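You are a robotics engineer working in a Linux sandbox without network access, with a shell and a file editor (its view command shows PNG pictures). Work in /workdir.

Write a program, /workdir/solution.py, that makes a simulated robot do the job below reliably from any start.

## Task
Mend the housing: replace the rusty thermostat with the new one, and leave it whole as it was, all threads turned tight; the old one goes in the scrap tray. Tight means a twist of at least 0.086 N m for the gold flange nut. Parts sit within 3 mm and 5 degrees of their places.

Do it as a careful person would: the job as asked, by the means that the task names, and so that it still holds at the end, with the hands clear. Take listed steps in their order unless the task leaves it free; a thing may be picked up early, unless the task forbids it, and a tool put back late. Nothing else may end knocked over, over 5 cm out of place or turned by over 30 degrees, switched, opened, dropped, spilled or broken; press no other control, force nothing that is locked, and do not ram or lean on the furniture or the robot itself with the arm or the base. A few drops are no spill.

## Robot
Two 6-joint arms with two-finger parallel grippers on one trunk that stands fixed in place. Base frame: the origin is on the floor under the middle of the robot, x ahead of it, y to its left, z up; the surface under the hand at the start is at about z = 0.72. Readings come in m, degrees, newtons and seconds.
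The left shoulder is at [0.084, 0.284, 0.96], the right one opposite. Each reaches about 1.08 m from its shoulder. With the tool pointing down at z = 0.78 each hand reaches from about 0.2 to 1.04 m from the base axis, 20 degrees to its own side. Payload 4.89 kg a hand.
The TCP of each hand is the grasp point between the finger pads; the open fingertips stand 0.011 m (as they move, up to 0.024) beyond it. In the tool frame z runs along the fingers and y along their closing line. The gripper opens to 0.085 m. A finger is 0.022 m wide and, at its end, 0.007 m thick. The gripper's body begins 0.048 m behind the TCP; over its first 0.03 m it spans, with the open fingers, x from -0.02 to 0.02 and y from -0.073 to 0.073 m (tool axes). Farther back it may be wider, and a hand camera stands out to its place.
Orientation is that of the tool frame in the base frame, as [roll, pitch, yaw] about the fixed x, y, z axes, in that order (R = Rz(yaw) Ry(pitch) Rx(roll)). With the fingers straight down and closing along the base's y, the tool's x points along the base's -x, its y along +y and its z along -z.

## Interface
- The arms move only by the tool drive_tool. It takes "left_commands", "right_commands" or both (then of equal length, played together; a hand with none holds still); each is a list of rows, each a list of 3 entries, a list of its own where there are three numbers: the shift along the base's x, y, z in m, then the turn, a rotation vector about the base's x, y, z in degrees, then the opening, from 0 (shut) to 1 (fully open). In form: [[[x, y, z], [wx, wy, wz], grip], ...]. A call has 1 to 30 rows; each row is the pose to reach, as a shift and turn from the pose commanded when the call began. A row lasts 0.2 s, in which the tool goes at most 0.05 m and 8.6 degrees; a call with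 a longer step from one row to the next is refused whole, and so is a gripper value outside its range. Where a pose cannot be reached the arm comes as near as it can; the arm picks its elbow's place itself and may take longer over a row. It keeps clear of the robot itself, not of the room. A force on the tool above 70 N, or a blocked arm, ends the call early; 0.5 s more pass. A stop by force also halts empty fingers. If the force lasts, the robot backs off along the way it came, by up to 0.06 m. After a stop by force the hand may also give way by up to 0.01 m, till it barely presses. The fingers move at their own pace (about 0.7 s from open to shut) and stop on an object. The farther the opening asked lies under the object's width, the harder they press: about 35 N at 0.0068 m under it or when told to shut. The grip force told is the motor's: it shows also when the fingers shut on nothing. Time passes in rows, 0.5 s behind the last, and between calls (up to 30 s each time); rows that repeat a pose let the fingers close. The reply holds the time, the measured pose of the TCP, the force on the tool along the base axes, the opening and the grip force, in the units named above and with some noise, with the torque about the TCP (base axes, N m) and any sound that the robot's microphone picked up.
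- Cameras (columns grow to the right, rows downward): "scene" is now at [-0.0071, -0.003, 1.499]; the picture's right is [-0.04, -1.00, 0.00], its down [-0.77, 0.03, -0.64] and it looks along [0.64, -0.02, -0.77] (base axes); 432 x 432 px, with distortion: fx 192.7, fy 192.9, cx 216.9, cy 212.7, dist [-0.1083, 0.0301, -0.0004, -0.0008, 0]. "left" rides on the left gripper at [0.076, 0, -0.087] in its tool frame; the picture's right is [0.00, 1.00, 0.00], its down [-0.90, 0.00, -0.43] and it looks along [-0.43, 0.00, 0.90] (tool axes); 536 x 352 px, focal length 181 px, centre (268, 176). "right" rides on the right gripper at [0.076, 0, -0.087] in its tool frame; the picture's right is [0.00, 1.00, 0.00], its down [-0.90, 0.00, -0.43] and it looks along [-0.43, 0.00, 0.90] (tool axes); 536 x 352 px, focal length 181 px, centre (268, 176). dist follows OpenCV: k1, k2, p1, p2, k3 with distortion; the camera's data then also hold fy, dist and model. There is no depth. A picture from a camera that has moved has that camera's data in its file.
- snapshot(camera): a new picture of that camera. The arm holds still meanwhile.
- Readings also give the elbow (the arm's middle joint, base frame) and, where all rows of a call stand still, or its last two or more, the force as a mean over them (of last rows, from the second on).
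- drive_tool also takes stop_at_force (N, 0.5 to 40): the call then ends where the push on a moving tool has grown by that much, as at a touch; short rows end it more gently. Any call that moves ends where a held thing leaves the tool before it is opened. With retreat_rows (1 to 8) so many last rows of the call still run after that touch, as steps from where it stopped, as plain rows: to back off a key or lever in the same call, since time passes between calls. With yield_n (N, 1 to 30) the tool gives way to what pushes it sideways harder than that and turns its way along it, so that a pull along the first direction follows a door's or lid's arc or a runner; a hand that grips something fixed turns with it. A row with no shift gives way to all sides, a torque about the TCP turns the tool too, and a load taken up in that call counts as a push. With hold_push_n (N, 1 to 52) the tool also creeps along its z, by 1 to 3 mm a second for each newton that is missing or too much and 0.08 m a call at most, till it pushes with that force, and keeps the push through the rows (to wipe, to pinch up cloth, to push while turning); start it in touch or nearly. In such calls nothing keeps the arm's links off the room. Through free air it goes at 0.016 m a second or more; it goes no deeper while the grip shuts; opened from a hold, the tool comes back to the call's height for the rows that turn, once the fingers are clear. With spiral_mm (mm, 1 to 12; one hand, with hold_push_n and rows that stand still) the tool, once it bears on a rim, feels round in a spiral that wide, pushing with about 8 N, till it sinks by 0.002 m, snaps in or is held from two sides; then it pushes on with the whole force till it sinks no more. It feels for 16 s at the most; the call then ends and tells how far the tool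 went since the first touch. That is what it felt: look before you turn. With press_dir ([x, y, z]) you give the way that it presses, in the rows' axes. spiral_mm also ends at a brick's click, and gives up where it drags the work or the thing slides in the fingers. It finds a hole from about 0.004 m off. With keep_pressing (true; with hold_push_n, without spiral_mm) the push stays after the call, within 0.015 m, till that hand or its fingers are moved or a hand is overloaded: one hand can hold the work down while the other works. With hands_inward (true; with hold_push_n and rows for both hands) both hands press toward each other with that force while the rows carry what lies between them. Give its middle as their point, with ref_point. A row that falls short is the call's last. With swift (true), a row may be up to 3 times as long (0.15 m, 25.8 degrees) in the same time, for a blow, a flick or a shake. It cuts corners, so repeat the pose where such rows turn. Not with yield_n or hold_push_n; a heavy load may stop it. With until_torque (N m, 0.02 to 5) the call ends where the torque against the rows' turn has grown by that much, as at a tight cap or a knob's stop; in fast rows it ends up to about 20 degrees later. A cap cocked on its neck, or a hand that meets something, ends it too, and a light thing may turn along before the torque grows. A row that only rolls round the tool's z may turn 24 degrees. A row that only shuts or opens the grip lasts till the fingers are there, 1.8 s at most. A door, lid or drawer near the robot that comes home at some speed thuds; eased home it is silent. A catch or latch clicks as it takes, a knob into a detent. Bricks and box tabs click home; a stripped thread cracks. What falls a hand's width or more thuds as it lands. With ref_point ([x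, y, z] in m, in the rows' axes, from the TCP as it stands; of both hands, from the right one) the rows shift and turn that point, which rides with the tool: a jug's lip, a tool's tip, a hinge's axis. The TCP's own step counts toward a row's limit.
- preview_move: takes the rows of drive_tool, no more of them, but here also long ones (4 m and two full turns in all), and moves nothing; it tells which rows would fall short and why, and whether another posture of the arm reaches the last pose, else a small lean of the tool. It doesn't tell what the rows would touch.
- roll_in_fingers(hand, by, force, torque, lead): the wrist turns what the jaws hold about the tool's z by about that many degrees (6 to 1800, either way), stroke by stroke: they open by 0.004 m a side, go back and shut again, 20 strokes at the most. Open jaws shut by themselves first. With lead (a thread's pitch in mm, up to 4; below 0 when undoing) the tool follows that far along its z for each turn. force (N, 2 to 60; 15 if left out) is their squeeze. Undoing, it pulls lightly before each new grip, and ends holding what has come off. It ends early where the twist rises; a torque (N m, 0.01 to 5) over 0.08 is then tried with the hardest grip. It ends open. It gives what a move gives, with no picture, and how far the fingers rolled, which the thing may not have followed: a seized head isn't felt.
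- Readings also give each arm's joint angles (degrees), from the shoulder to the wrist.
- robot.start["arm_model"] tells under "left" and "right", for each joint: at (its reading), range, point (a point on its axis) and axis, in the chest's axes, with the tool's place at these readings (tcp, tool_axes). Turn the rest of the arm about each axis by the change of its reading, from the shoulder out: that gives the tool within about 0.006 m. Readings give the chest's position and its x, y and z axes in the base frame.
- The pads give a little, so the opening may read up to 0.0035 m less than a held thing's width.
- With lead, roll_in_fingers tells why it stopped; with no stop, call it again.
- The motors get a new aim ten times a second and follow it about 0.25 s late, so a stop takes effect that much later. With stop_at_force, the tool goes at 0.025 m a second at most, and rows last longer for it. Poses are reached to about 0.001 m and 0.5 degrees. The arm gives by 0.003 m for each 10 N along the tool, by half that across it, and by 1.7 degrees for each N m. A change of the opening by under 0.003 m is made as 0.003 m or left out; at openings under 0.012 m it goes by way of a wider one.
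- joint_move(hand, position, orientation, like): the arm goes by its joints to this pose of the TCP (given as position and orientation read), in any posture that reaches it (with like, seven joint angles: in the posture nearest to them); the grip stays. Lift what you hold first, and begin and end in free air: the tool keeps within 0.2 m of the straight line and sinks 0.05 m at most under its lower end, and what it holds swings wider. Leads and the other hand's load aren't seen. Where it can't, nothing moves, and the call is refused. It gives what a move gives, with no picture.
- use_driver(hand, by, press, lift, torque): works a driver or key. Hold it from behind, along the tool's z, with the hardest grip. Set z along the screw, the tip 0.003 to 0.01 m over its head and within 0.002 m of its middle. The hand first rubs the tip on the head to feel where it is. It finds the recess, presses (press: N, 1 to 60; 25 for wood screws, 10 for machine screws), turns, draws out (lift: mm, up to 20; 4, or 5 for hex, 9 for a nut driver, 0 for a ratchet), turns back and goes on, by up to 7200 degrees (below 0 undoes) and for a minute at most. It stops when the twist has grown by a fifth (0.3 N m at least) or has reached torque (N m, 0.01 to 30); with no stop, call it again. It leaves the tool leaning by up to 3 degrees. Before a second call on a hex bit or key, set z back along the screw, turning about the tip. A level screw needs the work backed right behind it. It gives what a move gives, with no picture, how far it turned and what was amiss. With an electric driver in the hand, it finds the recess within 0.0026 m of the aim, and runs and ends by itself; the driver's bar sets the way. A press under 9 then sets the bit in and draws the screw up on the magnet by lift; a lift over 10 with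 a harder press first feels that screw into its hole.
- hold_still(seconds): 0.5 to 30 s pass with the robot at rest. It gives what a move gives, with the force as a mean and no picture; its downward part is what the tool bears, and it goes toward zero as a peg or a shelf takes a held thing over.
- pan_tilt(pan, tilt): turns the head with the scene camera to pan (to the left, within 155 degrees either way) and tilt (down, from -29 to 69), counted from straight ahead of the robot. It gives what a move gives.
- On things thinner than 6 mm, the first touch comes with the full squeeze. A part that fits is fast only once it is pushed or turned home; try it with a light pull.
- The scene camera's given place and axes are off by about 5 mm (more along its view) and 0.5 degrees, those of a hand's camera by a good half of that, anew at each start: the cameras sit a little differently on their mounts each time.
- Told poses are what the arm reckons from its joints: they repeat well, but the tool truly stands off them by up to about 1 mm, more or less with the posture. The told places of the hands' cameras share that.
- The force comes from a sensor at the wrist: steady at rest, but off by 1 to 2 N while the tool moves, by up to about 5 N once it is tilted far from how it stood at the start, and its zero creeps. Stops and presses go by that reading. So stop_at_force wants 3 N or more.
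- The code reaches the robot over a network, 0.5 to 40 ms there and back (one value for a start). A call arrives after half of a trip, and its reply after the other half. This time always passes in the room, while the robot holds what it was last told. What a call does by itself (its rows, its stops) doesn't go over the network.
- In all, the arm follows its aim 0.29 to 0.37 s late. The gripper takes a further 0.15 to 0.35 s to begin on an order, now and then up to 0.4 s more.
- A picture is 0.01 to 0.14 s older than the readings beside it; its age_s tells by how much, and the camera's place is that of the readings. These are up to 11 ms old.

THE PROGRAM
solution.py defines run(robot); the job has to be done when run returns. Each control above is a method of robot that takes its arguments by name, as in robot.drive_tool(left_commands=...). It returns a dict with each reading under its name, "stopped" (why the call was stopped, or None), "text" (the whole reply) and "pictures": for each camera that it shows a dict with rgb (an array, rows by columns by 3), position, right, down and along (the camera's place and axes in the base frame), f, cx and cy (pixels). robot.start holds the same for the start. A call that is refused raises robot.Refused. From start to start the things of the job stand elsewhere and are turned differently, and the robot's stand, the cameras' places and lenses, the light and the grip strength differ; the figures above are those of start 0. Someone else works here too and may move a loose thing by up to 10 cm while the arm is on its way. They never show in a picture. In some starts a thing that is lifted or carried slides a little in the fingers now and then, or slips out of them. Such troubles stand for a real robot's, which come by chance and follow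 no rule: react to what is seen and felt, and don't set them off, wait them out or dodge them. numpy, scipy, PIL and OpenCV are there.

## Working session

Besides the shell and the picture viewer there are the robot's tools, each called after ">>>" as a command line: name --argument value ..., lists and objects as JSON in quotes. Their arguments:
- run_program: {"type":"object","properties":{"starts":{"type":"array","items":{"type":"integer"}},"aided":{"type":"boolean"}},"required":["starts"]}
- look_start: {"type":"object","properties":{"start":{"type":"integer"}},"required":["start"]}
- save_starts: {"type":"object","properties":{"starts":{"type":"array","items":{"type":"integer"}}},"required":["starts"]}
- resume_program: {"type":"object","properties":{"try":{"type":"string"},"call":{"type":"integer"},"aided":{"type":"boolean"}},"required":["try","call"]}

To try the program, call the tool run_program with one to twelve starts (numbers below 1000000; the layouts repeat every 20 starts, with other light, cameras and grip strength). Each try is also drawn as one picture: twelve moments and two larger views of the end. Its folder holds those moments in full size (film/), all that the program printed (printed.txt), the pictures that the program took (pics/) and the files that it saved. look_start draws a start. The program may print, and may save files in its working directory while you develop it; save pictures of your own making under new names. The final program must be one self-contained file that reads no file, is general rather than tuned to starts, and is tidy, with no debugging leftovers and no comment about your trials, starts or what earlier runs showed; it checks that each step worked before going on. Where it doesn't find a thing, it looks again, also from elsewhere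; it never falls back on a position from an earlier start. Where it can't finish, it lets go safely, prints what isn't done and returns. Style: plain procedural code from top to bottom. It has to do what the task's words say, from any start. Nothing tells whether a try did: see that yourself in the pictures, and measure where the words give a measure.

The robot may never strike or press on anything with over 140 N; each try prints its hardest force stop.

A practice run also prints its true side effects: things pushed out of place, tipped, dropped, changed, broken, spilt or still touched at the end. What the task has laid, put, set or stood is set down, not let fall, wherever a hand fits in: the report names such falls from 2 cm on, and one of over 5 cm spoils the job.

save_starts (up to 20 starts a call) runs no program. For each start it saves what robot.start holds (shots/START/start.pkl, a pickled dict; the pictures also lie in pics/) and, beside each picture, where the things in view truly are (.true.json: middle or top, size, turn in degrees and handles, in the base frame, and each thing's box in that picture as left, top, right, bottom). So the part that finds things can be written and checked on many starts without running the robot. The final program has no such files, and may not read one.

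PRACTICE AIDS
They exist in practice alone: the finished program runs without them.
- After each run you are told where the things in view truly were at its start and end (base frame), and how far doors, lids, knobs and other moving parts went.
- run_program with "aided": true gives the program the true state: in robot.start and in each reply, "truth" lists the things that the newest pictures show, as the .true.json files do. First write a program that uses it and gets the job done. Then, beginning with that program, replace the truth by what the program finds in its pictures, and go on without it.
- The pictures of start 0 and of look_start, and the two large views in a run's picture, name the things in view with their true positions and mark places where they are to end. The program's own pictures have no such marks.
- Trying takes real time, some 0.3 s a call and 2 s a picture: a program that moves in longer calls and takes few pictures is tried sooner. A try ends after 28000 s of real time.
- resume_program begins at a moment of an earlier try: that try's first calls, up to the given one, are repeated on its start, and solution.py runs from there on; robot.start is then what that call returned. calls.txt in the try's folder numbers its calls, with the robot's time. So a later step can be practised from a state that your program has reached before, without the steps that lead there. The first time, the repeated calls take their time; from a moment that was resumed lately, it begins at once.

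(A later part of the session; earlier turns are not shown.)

```bash
cd /workdir && cat dev/p3_move.py
```

```text
# ---------------------------------------------------------------- moving the hand

def hand(side="left"):
    """A hand's measured pose; its rotation is none with the fingers down and the camera behind."""
    reply = state["reply"]
    tool = Rotation.from_euler("xyz", reply[side + "_orientation"], degrees=True).as_matrix()
    return np.array(reply[side + "_position"], float), tool @ np.diag([-1.0, 1.0, -1.0])


def width():
    return state["reply"]["left_grip_width"]


def wrist_yaw(rotation):
    return WRIST_MIDDLE + wrap(yaw_of(rotation) - WRIST_MIDDLE)


def drive(rows, **options):
    """Play rows of (position, rotation, opening). Returns why the robot stopped early, if it did."""
    for first in range(0, len(rows), 30):
        position, rotation, _ = state["aim"]
        batch = rows[first:first + 30]
        commands = [[(row[0] - position).tolist(), turn_between(rotation, row[1]).tolist(),
                     float(np.clip(row[2] / FULL_OPENING, 0, 1))] for row in batch]
        state["reply"] = state["robot"].drive_tool(left_commands=commands, **options)
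        stopped = state["reply"]["stopped"]
        state["aim"] = batch[-1]
        if stopped and "stop_at_force" in options and gap(hand()[0], batch[-1][0]) < 0.002:
            state["aim"] = (at_height(batch[-1][0], hand()[0][2]),) + batch[-1][1:]
        elif stopped:
            state["aim"] = hand() + batch[-1][2:]
        if state["held"] and (width() < 0.001 or "left the tool" in (stopped or "")):
            state["places"][state["held"]], state["held"] = held_pose(), None
            raise Astray
        if stopped:
            return stopped
    return None


def rows_to(start, position=None, rotation=None, opening=None, step=0.04, roll=FAST_ROLL):
    """Rows from a row on: the fingers move first, then the wrist rolls, then the hand goes straight."""
    position = start[0] if position is None else np.asarray(position, float)
    rotation = start[1] if rotation is None else rotation
    opening = start[2] if opening is None else opening
    rows = [(start[0], start[1], opening)] if opening != start[2] else []
    yaws = wrist_yaw(start[1]), wrist_yaw(rotation)
    leans = start[1] @ spin(-yaws[0]), rotation @ spin(-yaws[1])
    if abs(yaws[1] - yaws[0]) > 1:
        count = int(np.ceil(abs(yaws[1] - yaws[0]) / roll))
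        rows += [(start[0], leans[0] @ spin(yaw), opening) for yaw in np.linspace(*yaws, count + 1)[1:]]
    tipping = turn_between(*leans)
    count = int(np.ceil(max(np.linalg.norm(position - start[0]) / step, np.linalg.norm(tipping) / 7.5) - 1e-6))
    for share in np.linspace(0, 1, max(count, 0 if rows else 1) + 1)[1:]:
        tipped = turn(share * tipping) @ leans[0] @ spin(yaws[1])
        rows.append((start[0] + share * (position - start[0]), tipped, opening))
    return rows


def move(position=None, rotation=None, opening=None, step=0.04, roll=FAST_ROLL, wait=0, **options):
    rows = rows_to(state["aim"], position, rotation, opening, step, roll)
    return drive(rows + rows[-1:] * wait, **options)


def settle():
    """In free air: go on to the pose that was asked for, if the hand is farther off than its play."""
    position, rotation, opening = state["aim"]
    for _ in range(3):
        now = hand()
        if np.linalg.norm(now[0] - position) < 0.0011 and np.linalg.norm(turn_between(now[1], rotation)) < 0.63:
            return
        state["aim"] = (now[0] + 0.25 * np.clip(position - now[0], -0.001, 0.001), now[1], opening)
        move(position, rotation)
    if np.linalg.norm(hand()[0] - position) > 0.006:
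        raise Unfinished(f"the hand could not get to {np.round(position, 3)}")


def travel(position, rotation, height=None, opening=None, via=()):
    """Rise to a safe height, go across, and come down ready to stop at a touch."""
    start, step = state["aim"], 0.02 if state["held"] else 0.04
    height = state["bench"] + TRAVEL_HEIGHT if height is None else height
    rows = rows_to(start, at_height(start[0], height), step=step) if start[0][2] < height - 0.002 else [start]
    for point in list(via) + [position]:
        rows += rows_to(rows[-1], at_height(point, max(height, position[2])), rotation, opening, step)
    if drive(rows):
        raise Unfinished("the hand met something on its way")
    settle()
    if position[2] < height - 0.001 and lower(position[2], 8.0):
        move(hand()[0] + 0.01 * UP)


def lower(z, force=4.0):
    """Go straight down to a height, or till the hand touches. Returns whether it touched."""
    return bool(move(at_height(state["aim"][0], z), step=0.004, stop_at_force=force))


def held_pose():
    return place(hand(), state["hold"][0]), hand()[1] @ state["hold"][1]


def hand_for(pose):
    """The hand's pose that brings the held part to a pose."""
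    rotation = pose[1] @ state["hold"][1].T
    return pose[0] - rotation @ state["hold"][0], rotation


def let_go(opening):
    state["places"][state["held"]], state["held"] = held_pose(), None
    move(opening=opening)


def look():
    picture = state["robot"].snapshot(camera="left")["pictures"]["left"]
    if state["wood"] is None:
        state["wood"] = wood_colour(picture["rgb"])
    return None if state["wood"] is None else make_view(picture, width())


def look_from(position, yaw, height=None):
    travel(position, spin(yaw), height)
    return look()


def park_right_hand():
    shift = RIGHT_PARK - hand("right")[0]
    shares = np.linspace(0, 1, int(np.linalg.norm(shift) / 0.04) + 2)[1:31]
    state["reply"] = state["robot"].drive_tool(right_commands=[[(shift * s).tolist(), [0, 0, 0], 1] for s in shares])
```

```bash
cd /workdir && sed -n 305,365p dev/p4_job.py
```

```text
def shut_on(name):
    """Shut the fingers. Returns whether they stop at the upright part's width."""
    move(opening=0.0)
    return kind_of(name)["width"] - 0.0012 < width() < kind_of(name)["width"] + 0.0026


def take(name, position, rotation):
    """From above a part: come down on it and shut the fingers. Returns whether they hold it."""
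    move(at_height(position, position[2] + 0.016), rotation, step=0.02)
    settle()
    return not lower(position[2], 5.0) and shut_on(name)


def fetch(name):
    """Pick an upright part up from the bench. Gripping it from two sides in turn centres it."""
    kind, is_nut = kind_of(name), name.endswith("nut")
    for _ in range(2):
        position, rotation = grip_pose(name, locate(name))
        held = take(name, position, aside(rotation, 60 if is_nut else 90))
        for _ in range(3):
            if held and is_nut and width() > kind["width"] + 0.0006:
                rotation = aside(rotation, 30)
            if held:
                move(opening=kind["width"] + 0.009, rotation=rotation)
                held = shut_on(name)
            if held and width() < kind["width"] + 0.0006:
                hold_upright(name, state["bench"])
                return
        on_collar = is_nut and 0.0158 < width() < 0.019
        move(position + kind["hover"] * UP, opening=kind["opening"], step=0.02)
    if on_collar:
        state["felt wrong"].add(name)
    raise Astray


def carry_height():
    """The hand's height at which it and the held part pass over the studs."""
    points = corners(state["held"], state["hold"])
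    if tilt_of(state["hold"][1]) < 1:
        return state["bench"] + CARRY_HEIGHT - points[:, 2].min()
    return state["bench"] + CARRY_HEIGHT + np.linalg.norm(points, axis=1).max() + 0.025


def lift():
    """Draw the gripped part straight up; if it holds fast, leave it where it is."""
    name, start = state["held"], state["aim"][0]
    move(start + 0.004 * UP, step=0.002)
    if move(at_height(start, max(carry_height(), start[2] + 0.02)), step=0.01, stop_at_force=20):
        lower(start[2], 5.0)
        release()
        raise Astray


def best_lean(hold):
    """The hand's lean, about the closing line, that brings a part held in this way nearest to upright."""
    return min((turn([0, lean, 0]) for lean in LEANS), key=lambda lean: tilt_of(lean @ hold) + 0.3 * tilt_of(lean))


def plan_pick(name, pose, opening):
    """A pose of the hand that takes a part as it lies, has room, and leans so that the part can be stood up."""
    kind, axis, lying = kind_of(name), pose[1][:, 2], tilt_of(pose[1]) > 30
```

```bash
cd /workdir && cat dev/p2_see.py
```

```text
# ---------------------------------------------------------------- pictures

def wood_colour(rgb):
    """The bench's colour: the commonest warm colour in a picture that shows much of it."""
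    pixels = cv2.blur(rgb.astype(np.float32), (3, 3))[:230:2, ::2].reshape(-1, 3) + 1
    pixels = pixels[(pixels[:, 1] > 35) & (pixels[:, 0] < 250)]
    tone = np.log(pixels[:, :2] / pixels[:, 1:])
    grey = np.percentile(tone.sum(1), 5)
    warm = (tone.sum(1) > max(grey + 0.3, 0.35)) & (tone[:, 0] > 0) & (tone[:, 0] < 0.85) & (tone[:, 1] > 0.1)
    if warm.sum() < 500:
        return None
    near = warm
    for _ in range(5):
        closer = warm & (np.abs(tone - np.median(tone[near], axis=0)).max(1) < 0.1)
        near = closer if closer.any() else near
    return np.median(pixels[near], axis=0)


def ramp(value, low, high):
    return np.clip((value - low) / (high - low), 0, 1).astype(np.float32)


def colour_maps(rgb):
    """Maps of how much each pixel looks like each material, with the wood as the reference."""
    scaled = cv2.GaussianBlur(rgb.astype(np.float32), (0, 0), 0.6) / state["wood"].astype(np.float32)
    red, green, blue = np.moveaxis(scaled, 2, 0)
    redness = np.log((red + 0.06) / (green + 0.06))
    blueness = np.log((blue + 0.06) / (green + 0.06))
    woody = (np.abs(redness) < 0.15) & (np.abs(blueness) < 0.2) & (green > 0.25)
    level = float(np.median(green[woody])) if woody.sum() > 2000 else 1.0
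    light = (red + green) / (2 * level)
    glare = ramp(rgb[..., :2].min(2).astype(float), 235, 250) * ramp(-blueness, -0.35, -0.2)
    gold = np.maximum(ramp((green - blue) / (green + 0.6 * level), 0.0, 0.35), glare)
    copper, tray = ramp(redness, 0.1, 0.5), ramp(redness, 0.45, 0.7)
    plate = ramp(blueness - redness, 0.45, 0.7) * ramp(light, 0.2, 0.35) * ramp(light, 2.0, 1.7)
    grey = np.maximum(ramp(blueness - redness, 0.1, 0.35) * ramp(light, 1.2, 0.7), ramp(light, 0.25, 0.12))
    rust = np.maximum(ramp(redness, 0.08, 0.25) * ramp(light, 1.1, 0.8), ramp(light, 0.4, 0.2))
    return {"tone": np.log(scaled + 0.15),
            "light": np.log(light + 0.15),
            "shade": -np.log(light + 0.15),
            "dark": 1 - ramp(light, 0.0, 1.0),
            "cool": (blue - red) / level,
            "gold": gold,
            "copper": copper,
            "brass": np.maximum(gold, copper) * ramp(light, 0.2, 0.45) * (1 - tray),
            "rust": rust * ramp(redness, -0.2, 0.0) * (1 - tray),
            "grey": grey * (1 - plate),
            "steel": 1 - woody.astype(np.float32),
            "wood": woody.astype(np.float32),
            "plate": plate,
            "tray": tray}


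def with_detail(view):
    """A view with two more maps: the edges' directions, and gold that is no part of a straight stripe."""
    tone = view["tone"]
    slope = cv2.Sobel(tone, -1, 1, 0, scale=1 / 8) + 1j * cv2.Sobel(tone, -1, 0, 1, scale=1 / 8)
    edge = (slope ** 2).mean(2) / ((np.abs(slope) ** 2).mean(2) + 0.04 ** 2)
    stripes = [average(tone, np.abs(kernel_axes(35, 1, yaw)[0]) < 0.6) for yaw in range(0, 180, 10)]
    speck = view["gold"] * ramp(np.abs(tone - np.array(stripes)).max(3).min(0), 0.06, 0.2)
    return dict(view, edge=np.dstack([edge.real, edge.imag]).astype(np.float32), speck=speck)


def finger_mask(shape, opening):
    """Where the gripper itself shows in its camera's picture."""
    inner = 1420 * opening / 2
    top = np.interp(opening, [0, 0.03, 0.05, 0.085], [193, 193, 195, 203])
    side = np.array([[0, 296], [inner * 1.1 - 2, 296], [inner - 3, top + 20], [inner - 3, top], [inner + 24, top],
                     [inner + 42, top + 33], [inner + 85, top + 40], [270, top + 125], [270, 360], [0, 360]])
    mask = np.zeros(shape, np.uint8)
    for sign in (1, -1):
        cv2.fillPoly(mask, [np.round(side * [sign, 1] + [shape[1] / 2, 0]).astype(np.int32)], 1)
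    return mask


def make_view(picture, opening):
    view = colour_maps(picture["rgb"])
    view.update(position=np.array(picture["position"], float), f=picture["f"],
                axes=np.array([picture["right"], picture["down"], picture["along"]], float),
                centre=np.array([picture["cx"], picture["cy"]]) - 0.5,
                clear=1 - finger_mask(picture["rgb"].shape[:2], opening).astype(np.float32))
    return view


def camera(view, mount=None):
    """The camera's place and axes, corrected for how it sits on its mount."""
    mount = state["mount"] if mount is None else mount
    return view["position"] + mount[:3] @ view["axes"] / 1000, turn(mount[3:]) @ view["axes"]


def project(view, points, mount=None):
    position, axes = camera(view, mount)
    local = (np.asarray(points) - position) @ axes.T
    return view["centre"] + view["f"] * local[..., :2] / np.maximum(local[..., 2:], 0.005)


def sample(image, pixels):
    pixels = np.asarray(pixels, np.float32)
    grid = pixels.reshape(-1, pixels.shape[-2], 2)
    return cv2.remap(image, grid[..., 0], grid[..., 1], cv2.INTER_LINEAR).reshape(pixels.shape[:-1])


def plan_grid(centre, half, cell, z):
    steps = np.arange(-round(half / cell), round(half / cell) + 1) * cell
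    x, y = np.meshgrid(centre[0] + steps, centre[1] + steps)
    return np.dstack([x, y, np.full_like(x, z)])


def plan(views, name, grid):
    """A colour map as seen from above on a level plane, averaged over the views that show it."""
    total, seen = np.zeros((2,) + grid.shape[:2], np.float32)
    for view in views:
        pixels = project(view, grid)
        clear = sample(view["clear"], pixels)
        total += clear * sample(view[name], pixels)
        seen += clear
    return total / np.maximum(seen, 1e-3)


def average(image, kernel):
    kernel = kernel.astype(np.float32)
    return cv2.filter2D(image, -1, kernel / kernel.sum(), borderType=cv2.BORDER_CONSTANT)


def kernel_axes(half, cell, yaw=0.0):
    local = plan_grid((0, 0), half, cell, 0) @ spin(yaw)
    return local[..., 0], local[..., 1]


def annulus(cell, low, high):
    radius = np.hypot(*kernel_axes(high + cell, cell))
    return (radius >= low) & (radius <= high)


def patchiness(image, cell, size):
    """By how much a disc of this size outdoes its surroundings on both sides, in the direction where it does least."""
    around, sides = annulus(cell, 1.6 * size, 2.4 * size), []
    for yaw in range(0, 180, 15):
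        sides.append(average(image, around & (np.abs(kernel_axes(2.4 * size + cell, cell, yaw)[0]) < 0.8 * size)))
    return average(image, annulus(cell, 0, size)) - np.max(sides, axis=0)


def distances(grid, point):
    return np.hypot(grid[..., 0] - point[0], grid[..., 1] - point[1])


def best_first(rated):
    return sorted(rated, key=lambda item: -item[0])


def peak(score, grid):
    index = np.unravel_index(np.argmax(score), score.shape)
    return float(score[index]), grid[index].copy()


# ---------------------------------------------------------------- fitting shapes to edges

def outline(view, pieces, hiding, pose):
    """Points on the visible outline of convex pieces, with outward normals in the picture."""
    every = pieces + hiding
    flat = [project(view, place(pose, piece)).astype(np.float32) for piece in every]
    hulls = [cv2.convexHull(pixels, returnPoints=False)[:, 0] for pixels in flat]
    sides = []
    for pixels, hull in zip(flat, hulls):
        along = np.roll(pixels[hull], -1, 0) - pixels[hull]
        length = np.linalg.norm(along, axis=1) + 1e-6
        sides.append((pixels[hull], np.c_[along[:, 1], -along[:, 0]] / length[:, None], length))
    points, normals = [], []
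    for i, piece in enumerate(pieces):
        _, normal, length = sides[i]
        ends = np.cumsum(length)
        stations = np.arange(0.75, min(ends[-1], 3000), 1.5)
        side = np.searchsorted(ends, stations)
        share = ((ends[side] - stations) / length[side])[:, None]
        point = piece[hulls[i][side]] * share + piece[np.roll(hulls[i], -1)[side]] * (1 - share)
        pixels = project(view, place(pose, point))
        keep = np.ones(len(point), bool)
        for j, (corner, outward, _) in enumerate(sides):
            if j != i:
                outside = (pixels @ outward.T - (corner * outward).sum(1)).max(1)
                keep &= outside > (0.1 if j < len(pieces) else 1.5)
        points.append(point[keep])
        normals.append(normal[side][keep])
    return np.concatenate(points), np.concatenate(normals)


def find_edges(view, layer, pose, reach):
    """For the outline of a layer: the edge next to each point in the picture, and its weight."""
    colour, pieces, hiding = layer
    points, normals = outline(view, pieces, hiding, pose)
    if len(points):
        pixels = project(view, place(pose, points))
        keep = sample(view["clear"], pixels) > 0.99
        points, normals, pixels = points[keep], normals[keep], pixels[keep]
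    if not len(points):
        return None
    steps = np.arange(-reach - 1, reach + 1.01, 0.25)
    profile = sample(view[colour], pixels[:, None] + steps[None, :, None] * normals[:, None])
    fall = profile[:, :-6] - profile[:, 6:]
    best = np.argmax(fall[:, 1:-1], axis=1) + 1
    before, top, after = (fall[np.arange(len(best)), best + k] for k in (-1, 0, 1))
    crest = (top >= before) & (top >= after)
    offset = steps[3:-3][best] + 0.25 * np.clip((after - before) / (2 * (2 * top - before - after) + 1e-6), -1, 1)
    return points, normals, pixels + offset[:, None] * normals, crest * ramp(top, 0.04, 0.2)


def nudged(pose, change):
    return pose[0] + change[:3] / 1000, turn(change[3:6]) @ pose[1]


def refine(views, layers, pose, freedom, reaches=(4, 2.5, 1.5, 1.5), calibrate=False):
    """Fit a shape to the edges in the views.

    freedom tells how far the pose may be off along x, y, z (mm) and about them (degrees).
    Returns the pose and the share of the outline that then lies on an edge.
    """
    spread = np.r_[freedom, [3, 3, 3, 0.3, 0.3, 0.3] if calibrate else []]
    free = spread > 0
    values, support = np.zeros(len(spread)), 0.0
    for reach in reaches:
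        edges = [(view, find_edges(view, layer, nudged(pose, values), reach)) for view in views for layer in layers]
        edges = [(view, found) for view, found in edges if found is not None]
        if not edges:
            return pose, 0.0
        weight = np.concatenate([found[3] for _, found in edges])

        def misses(unknown):
            values[free] = unknown
            moved, mount = nudged(pose, values), values[6:] if calibrate else None
            return np.concatenate([((project(view, place(moved, points), mount) - edge) * normals).sum(1)
                                   for view, (points, normals, edge, _) in edges])

        def residuals(unknown):
            scale = reach / 4
            miss = misses(unknown)
            return np.r_[np.sqrt(weight * np.log1p((miss / scale) ** 2)) * np.sign(miss) * scale,
                         unknown / spread[free]]

        solution = least_squares(residuals, values[free], x_scale=spread[free], max_nfev=12).x
        support = float(np.mean((np.abs(misses(solution)) < 0.8) * weight))
        if calibrate:
            state["mount"] = values[6:].copy()
    return nudged(pose, values), support


def painted(view, paint, pose):
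    """A small drawing of a painted part, piece by piece, and the map from the view's pixels to it."""
    flat = [project(view, place(pose, piece)) for _, piece in paint]
    low, high = np.concatenate(flat).min(0), np.concatenate(flat).max(0)
    zoom = 52 / max(high - low)
    shift = 36 - zoom * (low + high) / 2
    away = np.array([piece.mean(0) for _, piece in paint]) - (view["position"] - pose[0]) @ pose[1]
    drawing = np.zeros((72, 72), np.uint8)
    for i in np.lexsort((-np.linalg.norm(away, axis=1), -np.abs(away[:, 2]).round(6))):
        hull = cv2.convexHull(np.round((flat[i] * zoom + shift) * 16).astype(np.int32))
        cv2.fillConvexPoly(drawing, hull, int(i) + 1, shift=4)
    return drawing, np.c_[np.eye(2) * zoom, shift]


def likeness(views, paint, pose):
    """How well the views show a part at a pose: by its materials against what is round it, and by its edges."""
    materials, sums = {material for material, _ in paint}, np.zeros(4)
    for view in views:
        drawing, matrix = painted(view, paint, pose)
        patch = {key: cv2.warpAffine(view[key], matrix, drawing.shape) for key in materials | {"clear", "edge"}}
        clear, weight = patch["clear"], 0.3 + 0.7 * patch["clear"]
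        band = clear * (drawing == 0) * (cv2.dilate(drawing, np.ones((11, 11), np.uint8)) > 0)
        contrast = {key: clear * (patch[key] - (band * patch[key]).sum() / (band.sum() + 1)) for key in materials}
        slope = (cv2.Sobel(drawing, cv2.CV_32F, 1, 0) + 1j * cv2.Sobel(drawing, cv2.CV_32F, 0, 1)) ** 2
        slope /= np.abs(slope) + 1
        sums += (sum(contrast[material][drawing == i + 1].sum() for i, (material, _) in enumerate(paint)),
                 weight[drawing > 0].sum(),
                 (clear * (slope.real * patch["edge"][..., 0] + slope.imag * patch["edge"][..., 1])).sum(),
                 (weight * np.abs(slope)).sum())
    return sums[0] / sums[1] + 1.5 * sums[2] / (sums[3] + 1)


def climb(rate, pose, size, scales):
    """Shift and turn a pose in steps for as long as its rating grows. Returns the rating and the pose."""
    best = rate(pose)
    for scale in scales:
        for _ in range(4):
            before = best
            for step in np.r_[np.eye(6), -np.eye(6)] * scale:
                trial = nudged(pose, step * np.repeat([1000 * size, 60], 3))
                score = rate(trial)
                if score > best:
                    best, pose = score, trial
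            if best == before:
                break
    return best, pose


# ---------------------------------------------------------------- finding things

def spot_housing(views, around):
    """The blue base plate: a rectangle of its size with bare wood all round."""
    cell = 0.003
    grid = plan_grid(around, 0.5, cell, state["bench"] + 0.004)
    plate, wood = plan(views, "plate", grid), plan(views, "wood", grid)
    best = (0.0, None)
    for yaw in range(0, 180, 4):
        x, y = kernel_axes(0.12, cell, yaw)
        outside = np.maximum(np.abs(x) - 0.080, np.abs(y) - 0.055)
        inner, outer = (outside < -0.001) & (outside > -0.016), (outside > 0.001) & (outside < 0.014)
        score, position = peak(average(plate, inner) * average(wood, outer), grid)
        if score > best[0]:
            best = (score, (at_height(position, state["bench"]), spin(yaw)))
    return best


def spot_tray(views, around):
    """The red square of the scrap tray."""
    cell = 0.003
    grid = plan_grid(around, 0.5, cell, state["bench"] + 0.022)
    red = plan(views, "tray", grid)
    best = (0.0, None)
    for yaw in range(0, 90, 5):
        x, y = kernel_axes(0.12, cell, yaw)
        outside = np.maximum(np.abs(x), np.abs(y)) - 0.060
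        score, position = peak(average(red, outside < 0) - average(red, (outside > 0.004) & (outside < 0.02)), grid)
        if score > best[0]:
            best = (score, (at_height(position, state["bench"]), spin(yaw)))
    return best


def covered(view, pieces, pose):
    """Which pixels fall on the picture of these convex pieces."""
    mask = np.zeros(view["clear"].shape, np.uint8)
    for piece in pieces:
        hull = cv2.convexHull(np.clip(project(view, place(pose, piece)), -2000, 2000).astype(np.float32))
        cv2.fillConvexPoly(mask, np.round(hull * 16).astype(np.int32), 1, shift=4)
    return cv2.dilate(mask, np.ones((3, 3), np.uint8)).astype(np.float32)


def with_struts(views, pose):
    """A thermostat's pose turned so that its x runs along one of the three struts."""
    yaws = np.arange(0, 360, 2.0)
    radii = np.linspace(9, 18, 10)
    ridge = np.c_[radii, np.zeros(10), np.interp(radii, [6.5, 20], [STRUT_TOP, 31])] / 1000
    points = np.array([ridge @ spin(yaw).T for yaw in yaws])
    score = np.zeros(len(yaws))
    for view in views:
        pixels = project(view, place(pose, points))
        light = sample(view["light"], pixels)
        clear = sample(view["clear"] * (1 - covered(view, [PIN], pose)), pixels)
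        before, after = light - np.roll(light, 8, 0), light - np.roll(light, -8, 0)
        clear = clear * np.roll(clear, 8, 0) * np.roll(clear, -8, 0)
        score += np.sqrt(np.abs((clear * (before + after)).mean(1)) + 0.01) * np.sqrt(
            (clear * np.minimum(np.abs(before), np.abs(after))).mean(1))
    score = score.reshape(3, -1).sum(0)
    score = sum(np.roll(score, k) for k in range(-3, 4)) + sum(np.roll(score, k) for k in range(-1, 2))
    return pose[0], pose[1] @ spin(yaws[np.argmax(score)])


def score_nut(views, grid, cell):
    body = grid + 0.007 * UP
    brass = plan(views, "gold", body) * (1 - plan(views, "copper", body))
    around = average(brass, annulus(cell, 0.012, 0.02))
    ring_shape = average(brass, annulus(cell, 0.004, 0.008)) - around - np.maximum(around - 0.25, 0)
    hole = average(plan(views, "dark", grid + 0.010 * UP), annulus(cell, 0, 0.0025))
    return [(np.maximum(ring_shape, 0) * (0.5 + hole), yaw) for yaw in (0, 20, 40)]


def score_thermostat(views, grid, cell):
    disc = grid + 0.031 * UP
    brass = plan(views, "gold", disc) * (1 - plan(views, "copper", disc))
    face = average(brass, annulus(cell, 0.012, 0.022)) - average(brass, annulus(cell, 0.028, 0.036))
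    rim = average(plan(views, "dark", disc), annulus(cell, 0.0235, 0.027))
    pin = average(plan(views, "copper", grid + 0.049 * UP), annulus(cell, 0, 0.005))
    return [(1.5 * np.maximum(face, 0) * (0.3 + rim) * (0.3 + pin), 0)]


def score_outlet(views, grid, cell):
    dark = plan(views, "dark", grid + 0.007 * UP) * (1 - plan(views, "tray", grid + 0.007 * UP))
    mouth = average(plan(views, "dark", grid + 0.058 * UP), annulus(cell, 0, 0.014))
    scores = []
    for yaw in range(0, 180, 5):
        x, y = kernel_axes(0.08, cell, yaw)
        outside = np.minimum(np.hypot(x, y) - 0.034, np.hypot(np.maximum(np.abs(x) - 0.05, 0), y) - 0.011)
        edge = average(dark, (outside < 0) & (outside > -0.01)) - average(dark, (outside > 0.003) & (outside < 0.013))
        scores.append((2 * np.maximum(edge, 0) * mouth, yaw))
    return scores


def bare_distance(views, grid, cell):
    """For each point of the bench: how far it is to anything that isn't bare wood."""
    wood = np.max([average(plan([view], "wood", grid), np.ones((3, 3))) for view in views], axis=0)
    return cv2.distanceTransform(np.pad(wood > 0.55, 1).astype(np.uint8), cv2.DIST_L2, 5)[1:-1, 1:-1] * cell
```

```bash
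cd /workdir && cat dev/tail.py; echo ------; cat dev/drops3.py; echo ------; cat dev/mkresume.py; echo -----; cat dev/inhand.py; echo ------; cat dev/lib.py; ls runs | tail -30
```

```text
# ---- development logging
import inspect as _inspect, pickle
np.set_printoptions(precision=4, suppress=True, linewidth=200)
_real_run = run
_L = {"n": 0, "calls": 0, "f": None, "truth": {}}
def _where():
    return ">".join(f.function for f in _inspect.stack()[::-1] if f.filename == __file__ and not f.function.startswith(("_", "<"))
                    and f.function not in ("run", "mend", "drive", "move", "call"))
def _log(*a):
    print(*a, file=_L["f"], flush=True)
class _Spy:
    def __init__(s, robot): s.r = robot; s.start = robot.start; s.Refused = robot.Refused
    def __getattr__(s, name):
        def call(**kw):
            r = getattr(s.r, name)(**kw); _L["calls"] += 1; w = _where()
            if name == "snapshot":
                _L["n"] += 1; tr = r.get("truth", [])
                meta = {k: v for k, v in state["reply"].items() if k not in ("pictures", "truth")}
                meta.update(truth=tr, where=w, state={k: v for k, v in state.items() if k not in ("robot", "reply", "overview")})
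                pickle.dump((r["pictures"][kw["camera"]], meta), open("v%03d.pkl" % _L["n"], "wb"))
                ts = []
                for t in tr:
                    if "centre" in t and any(k in t["name"] for k in ("nut", "therm", "outlet", "tray")):
                        key = (t["name"], tuple(t["centre"]), t["yaw"], t["tilt"])
                        if key not in _L["truth"]:
                            _L["truth"][key] = 1; ts.append("%s %s y%.0f t%d z%.3f" % (t["name"], t["centre"], t["yaw"], t["tilt"], t["foot_top_z"][0]))
                _log("#%d PIC v%03d %s held=%s" % (_L["calls"], _L["n"], w, state["held"]), "; ".join(ts))
            else:
                o = r["left_orientation"]
                extra = [l for l in r["text"].split("\n") if "sound" in l or "heard" in l]
                _log("#%d t%.1f %s" % (_L["calls"], r["time"], w), r["left_position"], "y%.1f" % wrap(o[2] - 180), ("lean%.0f" % tilt_of(Rotation.from_euler("xyz", o, degrees=True).as_matrix() @ np.diag([-1., 1, -1]))).replace("lean0", ""), "F", r["left_contact_force"], "Tz", r["left_ft_torque"][2],
                     "w", r["left_grip_width"], "g", r["left_grip_force"], ("STOP " + r["stopped"].replace("the force on the tool changed by as much as was asked", "force")) if r["stopped"] else "", extra or "")
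            return r
        return call
def _traced(fn):
    def _inner(*a, **k):
        out = fn(*a, **k)
        def show(x):
            if isinstance(x, tuple) and len(x) == 2 and getattr(x[1], "shape", None) == (3, 3):
                return "%s y%.1f t%.1f az%.0f" % (x[0], yaw_of(x[1]), tilt_of(x[1]), np.degrees(np.arctan2(x[1][1, 2], x[1][0, 2])))
            if isinstance(x, list): x = x[:3]
            if isinstance(x, (tuple, list)): return "(" + ", ".join(show(i) for i in x) + ")"
            return "view" if isinstance(x, dict) else "%.3f" % x if isinstance(x, float) else str(x)
        _log("   =", fn.__name__, a[0] if a and isinstance(a[0], str) else "", show(out))
        return out
    return _inner
for _name in TRACE:
    globals()[_name] = _traced(globals()[_name])
_real_look, _real_release, _real_lift = look, release, lift
def release():
    _real_release()
    if _L["aided"]: _real_look()
def lift():
    _real_lift()
    if _L["aided"]: _real_look()
def run(robot):
    _L["aided"] = "truth" in robot.start
    _L["f"] = open("log.txt", "w")
    try:
        _real_run(_Spy(robot))
    finally:
        _log("END", {k: v for k, v in state.items() if k in ("mount", "bench", "studs")})
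        print("t", state["reply"]["time"], "calls", _L["calls"], "pics", _L["n"])
------


# ---- practice only: let parts fall just over their seats
_rng = {"g": None, "done": set()}
_plain_drive = drive
def drive(rows, **options):
    if _rng["g"] is None:
        _rng["g"] = np.random.default_rng(int(abs(hand()[0][0]) * 1e4 + abs(hand("right")[0][1]) * 1e7))
    g, name, w = _rng["g"], state["held"], _where()
    dz = rows[-1][0][2] - state["aim"][0][2]
    going_up = name and dz > 0.012 and ("lift_out" in w or w.endswith("unscrew"))
    going_down = name and dz < -0.012 and "seat>touch>lower" in w
    if (going_up or going_down) and (name, going_up) not in _rng["done"]:
        _rng["done"].add((name, going_up))
        if g.random() < 0.45:
            i = int(g.integers(0, max(len(rows) - (2 if going_down else 0), 1)))
            _plain_drive(rows[:i + 1], **options)
            _log("   DROP", name, "up" if going_up else "down", "at", held_pose()[0] - on_housing())
            state["places"][name], state["held"] = held_pose(), None
            move(opening=width() + 0.008)
            move(hand()[0] + 0.06 * UP, step=0.02)
            move(opening=0.0)
            raise Astray
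    return _plain_drive(rows, **options)
------
# usage: mkresume.py runs/X/vNNN.pkl body.py  -> builds solution.py that restores the state and runs body
import sys,pickle,base64,subprocess,re,os
f,body=sys.argv[1:3]
p,r=pickle.load(open(f,'rb'))
import numpy as np
def rep(x):
    if isinstance(x,np.ndarray): return 'np.array(%r)'%x.tolist()
    if isinstance(x,np.generic): return repr(x.item())
    if isinstance(x,dict): return '{'+', '.join('%r: %s'%(k,rep(v)) for k,v in x.items())+'}'
    if isinstance(x,tuple): return '('+''.join(rep(v)+', ' for v in x)+')'
    if isinstance(x,list): return '['+', '.join(rep(v) for v in x)+']'
    return repr(x)
st={k:v for k,v in r['state'].items() if k not in ('views',)}
open('dev/extra.py','w').write('\n\ndef mend():\n    state.update(%s)\n'%rep(st)+''.join('    '+l for l in open(body)))
subprocess.run(['dev/build.sh','dev','dev/extra.py'])
d=os.path.dirname(f); n=os.path.basename(f)[:4]
for l in open(d+'/log.txt'):
    if 'PIC '+n in l: print('try',os.path.basename(d),'call',l.split()[0][1:])
-----
# in-hand truth offsets and moves of things, per run
from common import *
NAMES={'first nut':'gold flange nut','second nut':'gold flange nut','outlet':'coolant outlet','old thermostat':'rusty thermostat','new thermostat':'new thermostat'}
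GR={'nut':0.0272-0.0055,'outlet':0.055-0.029,'thermostat':0.067-0.0255}
for d in sys.argv[1:]:
    out=[]
    for f in sorted(glob.glob(d+'/v*.pkl')):
        p,r=load(f); h=r['state']['held']
        if not h: continue
        tcp=np.array(r['left_position']); yaw=r['left_orientation'][2]-180
        ts=truth(r,NAMES[h])
        if not ts: continue
        t=min(ts,key=lambda t:np.linalg.norm(t['centre']-tcp))
        e=(t['centre']-tcp)@spin(yaw)*1000+[0,0,1000*GR[h.split()[-1]]]
        dy=wrap(t['yaw']-yaw-90,{'nut':60,'outlet':180,'thermostat':120}[h.split()[-1]])
        if np.abs(e).max()>1.6 or t['tilt']>1 or abs(dy)>2.5: out.append('%s %s %s d%s t%d y%.0f'%(f[-8:-4],h,r['where'].replace('handle>',''),np.round(e,1),t['tilt'],dy))
    print(d,*out,sep='\n    ')
------
import numpy as np, cv2, pickle
from scipy.spatial.transform import Rotation as Rot
S={}
def down(yaw): return Rot.from_euler('z',yaw,degrees=True).as_matrix()@np.diag([-1.,1,-1])
def pose(h='left'):
    r=S['r']; return np.array(r[h+'_position'],float), Rot.from_euler('xyz',r[h+'_orientation'],degrees=True).as_matrix()
def note(r):
    S['r']=r; return r
def init(robot):
    S['robot']=robot; note(robot.start)
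    for h in('left','right'):
        S[h]=pose(h); S[h+'w']=0.0 if S['r'][h+'_grip_force']>10 else min(0.085,S['r'][h+'_grip_width'])
def show(tag='',h='left'):
    r=S['r']; p,R=pose(h)
    print(tag,'t',r['time'],'p',r[h+'_position'],'e',np.round((p-S[h][0])*1000,1).tolist(),'o',r[h+'_orientation'],'F',r[h+'_contact_force'],'T',r[h+'_ft_torque'],'w',r[h+'_grip_width'],'g',r[h+'_grip_force'],('STOP '+r['stopped'][:60]) if r['stopped'] else '',[l for l in r['text'].split('\n') if 'sound' in l or 'heard' in l] or '')
def drive(rows,h='left',**kw):
    for k in range(0,len(rows),30):
        part=rows[k:k+30]; p0,R0=S[h]
        c=[[(np.array(p)-p0).tolist(),Rot.from_matrix(R@R0.T).as_rotvec(degrees=True).tolist(),float(np.clip(w/0.085,0,1))] for p,R,w in part]
        r=note(S['robot'].drive_tool(**{h+'_commands':c},**kw))
        S[h+'w']=part[-1][2]
        if r['stopped'] or 'hold_push_n' in kw or 'yield_n' in kw:
            S[h]=pose(h); break
        S[h]=(np.array(part[-1][0],float),part[-1][1])
    return r
def path(p=None,R=None,w=None,h='left',step=0.04,turn=8,frm=None):
    p0,R0=S[h] if frm is None else frm[:2]
    p=p0 if p is None else np.array(p,float); R=R0 if R is None else R
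    if w is None: w=S[h+'w'] if frm is None else frm[2]
    y0=yaw_of(R0); y1=yaw_of(R)
    A=down(y0).T@R0; B=down(y1).T@R
    tl=Rot.from_matrix(A.T@B).as_rotvec(degrees=True)
    n=max(1,int(np.ceil(max(np.linalg.norm(p-p0)/step,(abs(y1-y0)+np.linalg.norm(tl))/turn)-1e-9)))
    return [(p0+(p-p0)*i/n,down(y0+(y1-y0)*i/n)@A@Rot.from_rotvec(tl*i/n,degrees=True).as_matrix(),w) for i in range(1,n+1)]
def yaw_of(R):
    a=np.degrees(np.arctan2(-R[0,1],R[1,1]))
    return (a+205)%360-205
def move(p=None,R=None,w=None,h='left',step=0.04,turn=8,hold=0,**kw):
    rows=path(p,R,w,h,step,turn)
    return drive(rows+[rows[-1]]*hold,h,**kw)
def snap(name=None,c='left'):
    r=S['robot'].snapshot(camera=c); p=r['pictures'][c]; S['truth']=r.get('truth',[])
    if name:
        pickle.dump((p,{k:v for k,v in r.items() if k!='pictures'}),open(name+'.pkl','wb')); cv2.imwrite(name+'.png',p['rgb'][:,:,::-1])
    return p
CAM=np.array([0.076,0,-0.087]); AL=np.array([-0.4303,0,0.9027])
def cam_pose(target,dist,yaw,pitch):
    R=Rot.from_euler('z',yaw,degrees=True).as_matrix()@Rot.from_euler('y',-(pitch-25.5),degrees=True).as_matrix()@np.diag([-1.,1,-1])
    c=np.array(target)-dist*(R@AL)
    return c-R@CAM,R
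def tr(keys=('nut','therm','outlet')):
    for t in S['truth']:
        if 'centre' in t and any(k in t['name'] for k in keys): print('    T',t['name'],t['centre'],t['size'],t['yaw'],t['tilt'],t['foot_top_z'])
def txt():
    print('   >>',[l for l in S['r']['text'].split('\n') if not l.startswith(('left_','right_','chest','head','time'))])
019_start55
019_start56
020_start51
020_start52
020_start56
020_start57
020_start58
021_start52
022_start123
022_start124
022_start125
022_start126
022_start127
022_start128
022_start129
022_start130
023_start200
023_start201
023_start202
023_start203
023_start204
023_start205
023_start206
023_start207
023_start208
023_start209
023_start210
023_start211
024_start201
025_start201
```

```bash
cd /workdir && ls runs/023_start201 runs/024_start201 runs/025_start201 | head -60; cat runs/023_start201/printed.txt; tail -50 runs/023_start201/calls.txt | cut -c1-220; cat runs/024_start201/printed.txt; cat runs/025_start201/printed.txt
```

```text
runs/023_start201:
calls.txt
film
film.png
pics
printed.txt
solution.py

runs/024_start201:
calls.txt
film
film.png
pics
printed.txt
solution.py

runs/025_start201:
calls.txt
film
film.png
pics
printed.txt
solution.py
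Looking for the outlet again.
Stopped: the outlet is lost. Not done: put the outlet on; turn the first nut tight; turn the second nut tight.
156 361.2 s snapshot
157 364.2 s drive_tool
158 364.2 s snapshot
159 366.9 s drive_tool
160 366.9 s snapshot
161 377.3 s drive_tool
162 377.3 s snapshot
163 380.1 s drive_tool
164 380.1 s snapshot
165 382.9 s drive_tool
166 382.9 s snapshot
167 385.8 s drive_tool
168 385.8 s snapshot
169 407.3 s drive_tool
170 410.6 s drive_tool
171 410.6 s snapshot
172 413.5 s drive_tool
173 413.5 s snapshot
174 416.4 s drive_tool
175 416.4 s snapshot
176 419.3 s drive_tool
177 419.4 s snapshot
178 439.6 s drive_tool
179 439.6 s snapshot
180 442.5 s drive_tool
181 442.5 s snapshot
182 445.5 s drive_tool
183 445.5 s snapshot
184 448.5 s drive_tool
185 448.5 s snapshot
186 467.8 s drive_tool
187 467.8 s snapshot
188 470.8 s drive_tool
189 470.8 s snapshot
190 473.7 s drive_tool
191 473.7 s snapshot
192 476.8 s drive_tool
193 476.8 s snapshot
194 499.7 s drive_tool
195 502.0 s drive_tool
196 502.0 s snapshot
197 505.0 s drive_tool
198 505.0 s snapshot
199 508.0 s drive_tool
200 508.0 s snapshot
201 510.9 s drive_tool
202 510.9 s snapshot
203 531.4 s drive_tool
204 532.7 s drive_tool
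205 533.9 s drive_tool
start 319.8 [0.7742, 0.113, 0.8754] 0.0328 38.3 [-2.0, 0.6, -0.8] None [] [([0.762, 0.125, 0.833], 39)]
Traceback (most recent call last):
  File "solution.py", line 8, in run
    show("pic", robot.snapshot(camera="left"))
    ~~~~^^^^^^^^^^^^^^^^^^^^^^^^^^^^^^^^^^^^^^
  File "solution.py", line 3, in show
    print(t, r["time"], r["left_position"], r["left_grip_width"], r["left_grip_force"], r["left_contact_force"], r["stopped"],
             ~^^^^^^^^
KeyError: 'time'
320.8 [0.7742, 0.1129, 0.8756] 0.0328 38.7 [-1.9, 0.3, -1.1] None [] [('new thermostat', [0.775, 0.112, 0.775], 3), ('coolant outlet', [0.762, 0.125, 0.833], 39)]
321.9 [0.7742, 0.1129, 0.8756] 0.0328 39.1 [-2.0, 0.5, -0.9] None [] [('new thermostat', [0.775, 0.112, 0.775], 3), ('coolant outlet', [0.762, 0.125, 0.833], 39)]
322.9 [0.7742, 0.1129, 0.8756] 0.0328 38.7 [-1.6, 0.4, -1.2] None [] [('new thermostat', [0.775, 0.112, 0.775], 3), ('coolant outlet', [0.762, 0.125, 0.833], 39)]
323.9 [0.7742, 0.1129, 0.8756] 0.0328 38.6 [-1.7, 0.2, -1.1] None [] [('new thermostat', [0.775, 0.112, 0.775], 3), ('coolant outlet', [0.762, 0.125, 0.833], 39)]
```

```bash
cd /workdir && python3 dev/inhand.py runs/01[0-9]_start* runs/02[0-1]_start* 2>/dev/null | grep -v "^runs" | grep outlet | head -60; cd dev; cat common.py
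```

```text
    v015 outlet lay_down>look d[-0.1  0.1 -2.5] t0 y-5
    v031 outlet fit>seat>look d[ 0.7 -0.3 -0.6] t0 y5
    v040 outlet fit>seat>look d[ 0.4 -0.2 -1.8] t0 y-0
    v031 outlet fit>seat>touch>check_hold>look d[ 0.1 -0.5 -1.8] t0 y-0
    v013 outlet lift_out>look d[  0.1  -0.9 -23. ] t1 y-0
    v014 outlet lay_down>check_hold>look d[20.7 -1.4 -5. ] t38 y1
    v015 outlet lay_down>overview>look_from>look d[20.4 -1.4 -2.4] t38 y1
    v016 outlet lay_down>check_hold>look d[19.9 -1.2 -2.9] t38 y1
    v017 outlet lay_down>overview>look_from>look d[21.1 -1.  -2.2] t38 y1
    v018 outlet lay_down>check_hold>look d[20.6 -0.9 -2.8] t38 y1
    v019 outlet lay_down>overview>look_from>look d[20.1 -1.1 -2.9] t38 y1
    v020 outlet lay_down>check_hold>look d[20.2 -1.2 -2.8] t37 y1
    v021 outlet lay_down>overview>look_from>look d[20.4 -0.5 -3. ] t36 y3
    v022 outlet stand_clear>lay_down>check_hold>look d[20.4 -1.3 -2.5] t36 y3
    v023 outlet stand_clear>lay_down>overview>look_from>look d[20.2 -1.7 -3. ] t36 y3
    v024 outlet stand_clear>lay_down>check_hold>look d[20.6 -1.  -3.1] t36 y3
    v025 outlet stand_clear>lay_down>overview>look_from>look d[20.7 -0.4 -2.7] t36 y3
    v026 outlet stand_clear>lay_down>check_hold>look d[20.4 -1.2 -2.8] t34 y6
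    v027 outlet stand_clear>lay_down>overview>look_from>look d[20.6 -0.4 -2.8] t33 y10
    v028 outlet stand_clear>lay_down>check_hold>look d[21.2 -0.8 -2. ] t33 y10
    v029 outlet stand_clear>lay_down>overview>look_from>look d[21.2 -0.8 -2.4] t33 y10
    v051 outlet fetch>look d[-13.6  -0.   -2.5] t0 y-12
    v050 outlet recover>pick_up>lift>look d[16.2 -0.1 19.9] t109 y5
    v051 outlet recover>lay_down>check_hold>look d[-3.1  0.4  8.6] t29 y-11
    v017 outlet recover>pick_up>lift>look d[-0.7 -0.1  2.3] t0 y-45
    v018 outlet recover>lay_down>check_hold>look d[-0.1  0.2  2.4] t1 y-45
    v034 outlet recover>pick_up>lift>look d[-0.   0.4  2.2] t0 y-45
    v035 outlet recover>lay_down>check_hold>look d[ 0.1 -0.3  2.7] t0 y-45
    v034 outlet recover>pick_up>lift>look d[-0.9  0.2  1.3] t0 y-75
    v035 outlet recover>lay_down>check_hold>look d[-1.4  0.3  1.7] t0 y-76
    v066 outlet recover>pick_up>lift>look d[-1.2 -0.1  1.7] t0 y-75
    v067 outlet recover>lay_down>check_hold>look d[-0.5  0.2  1.8] t0 y-76
    v033 outlet recover>pick_up>lift>look d[-1.  -0.1  2.4] t0 y-45
    v034 outlet recover>lay_down>check_hold>look d[-0.7 -0.3  2.5] t0 y-45
    v024 outlet recover>pick_up>lift>look d[1.1 0.5 4. ] t0 y-45
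    v025 outlet recover>lay_down>check_hold>look d[1.8 0.1 4.6] t0 y-45
    v096 outlet recover>pick_up>lift>look d[-0.3  0.5  2.8] t0 y-75
    v097 outlet recover>lay_down>check_hold>look d[-0.   0.1  2.4] t0 y-76
    v033 outlet recover>pick_up>lift>look d[0.5 0.4 4.3] t0 y0
    v034 outlet recover>lay_down>check_hold>look d[ 0.6 -0.6  3.5] t0 y0
    v077 outlet recover>pick_up>lift>look d[-0.9  0.4  4.3] t0 y0
    v078 outlet recover>lay_down>check_hold>look d[-0.9  0.6  3.5] t0 y0
    v090 outlet fit>seat>check_hold>look d[-0.2  0.1 -2.9] t0 y-2
import pickle,glob,sys,time,os
exec(open('/workdir/dev/p1_head.py').read()); exec(open('/workdir/dev/p2_see.py').read())
np.set_printoptions(precision=2,suppress=True,linewidth=200)
def load(f):
    return pickle.load(open(f if f.endswith('.pkl') else f+'.pkl','rb'))
def V(f,w=0.085):
    p,r=load(f); v=make_view(p,r.get('left_grip_width',w)); v['rgb']=p['rgb']; v['r']=r; return v
def truth(r,name): return [t for t in r['truth'] if t['name']==name and 'centre' in t]
def overlay(v,layers,pose,half=60,sc=4,centre=None,gamma=0.7):
    c=np.round(project(v,pose[0] if centre is None else centre)).astype(int)
    pad=cv2.copyMakeBorder(v['rgb'],400,400,400,400,cv2.BORDER_CONSTANT); c=np.clip(c,-200,700)
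    im=pad[400+c[1]-half:400+c[1]+half,400+c[0]-half:400+c[0]+half]
    im=cv2.resize((255*(im/255.)**gamma).astype(np.uint8),None,fx=sc,fy=sc,interpolation=cv2.INTER_CUBIC)
    for L,col in zip(layers,[(0,255,0),(255,0,255),(0,255,255),(255,0,0)]):
        e=find_edges(v,L,pose,1.5)
        if e is None: continue
        for q in project(v,place(pose,e[0])):
            q=(q-(c-half)+0.5)*sc-0.5
            cv2.circle(im,(int(round(q[0])),int(round(q[1]))),0 if sc<4 else 1,col,-1)
    return im
def tile(ims,cols,out='pics/a.png'):
    h=max(i.shape[0] for i in ims); w=max(i.shape[1] for i in ims)
    M=np.zeros((h*((len(ims)+cols-1)//cols),w*cols,3),np.uint8)
    for k,i in enumerate(ims): M[k//cols*h:k//cols*h+i.shape[0],k%cols*w:k%cols*w+i.shape[1]]=i
    cv2.imwrite(out,M[:,:,::-1])
exec(open('/workdir/dev/p3_move.py').read()); exec(open('/workdir/dev/p4_job.py').read())
NAMES={'first nut':'gold flange nut','second nut':'gold flange nut','outlet':'coolant outlet','old thermostat':'rusty thermostat','new thermostat':'new thermostat'}
def restore(f):
    p,r=load(f); state.clear(); state.update(r['state']); state['reply']=r
    v=make_view(p,r['left_grip_width']); v['rgb']=p['rgb']; v['r']=r; v['file']=f
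    return v
def pics(pattern,where=None,held=None):
    for f in sorted(glob.glob(pattern)):
        r=load(f)[1]
        if (where is None or any(w in r['where'] for w in where.split('|'))) and (held is None or (r['state']['held'] or '').endswith(held)): yield f
```

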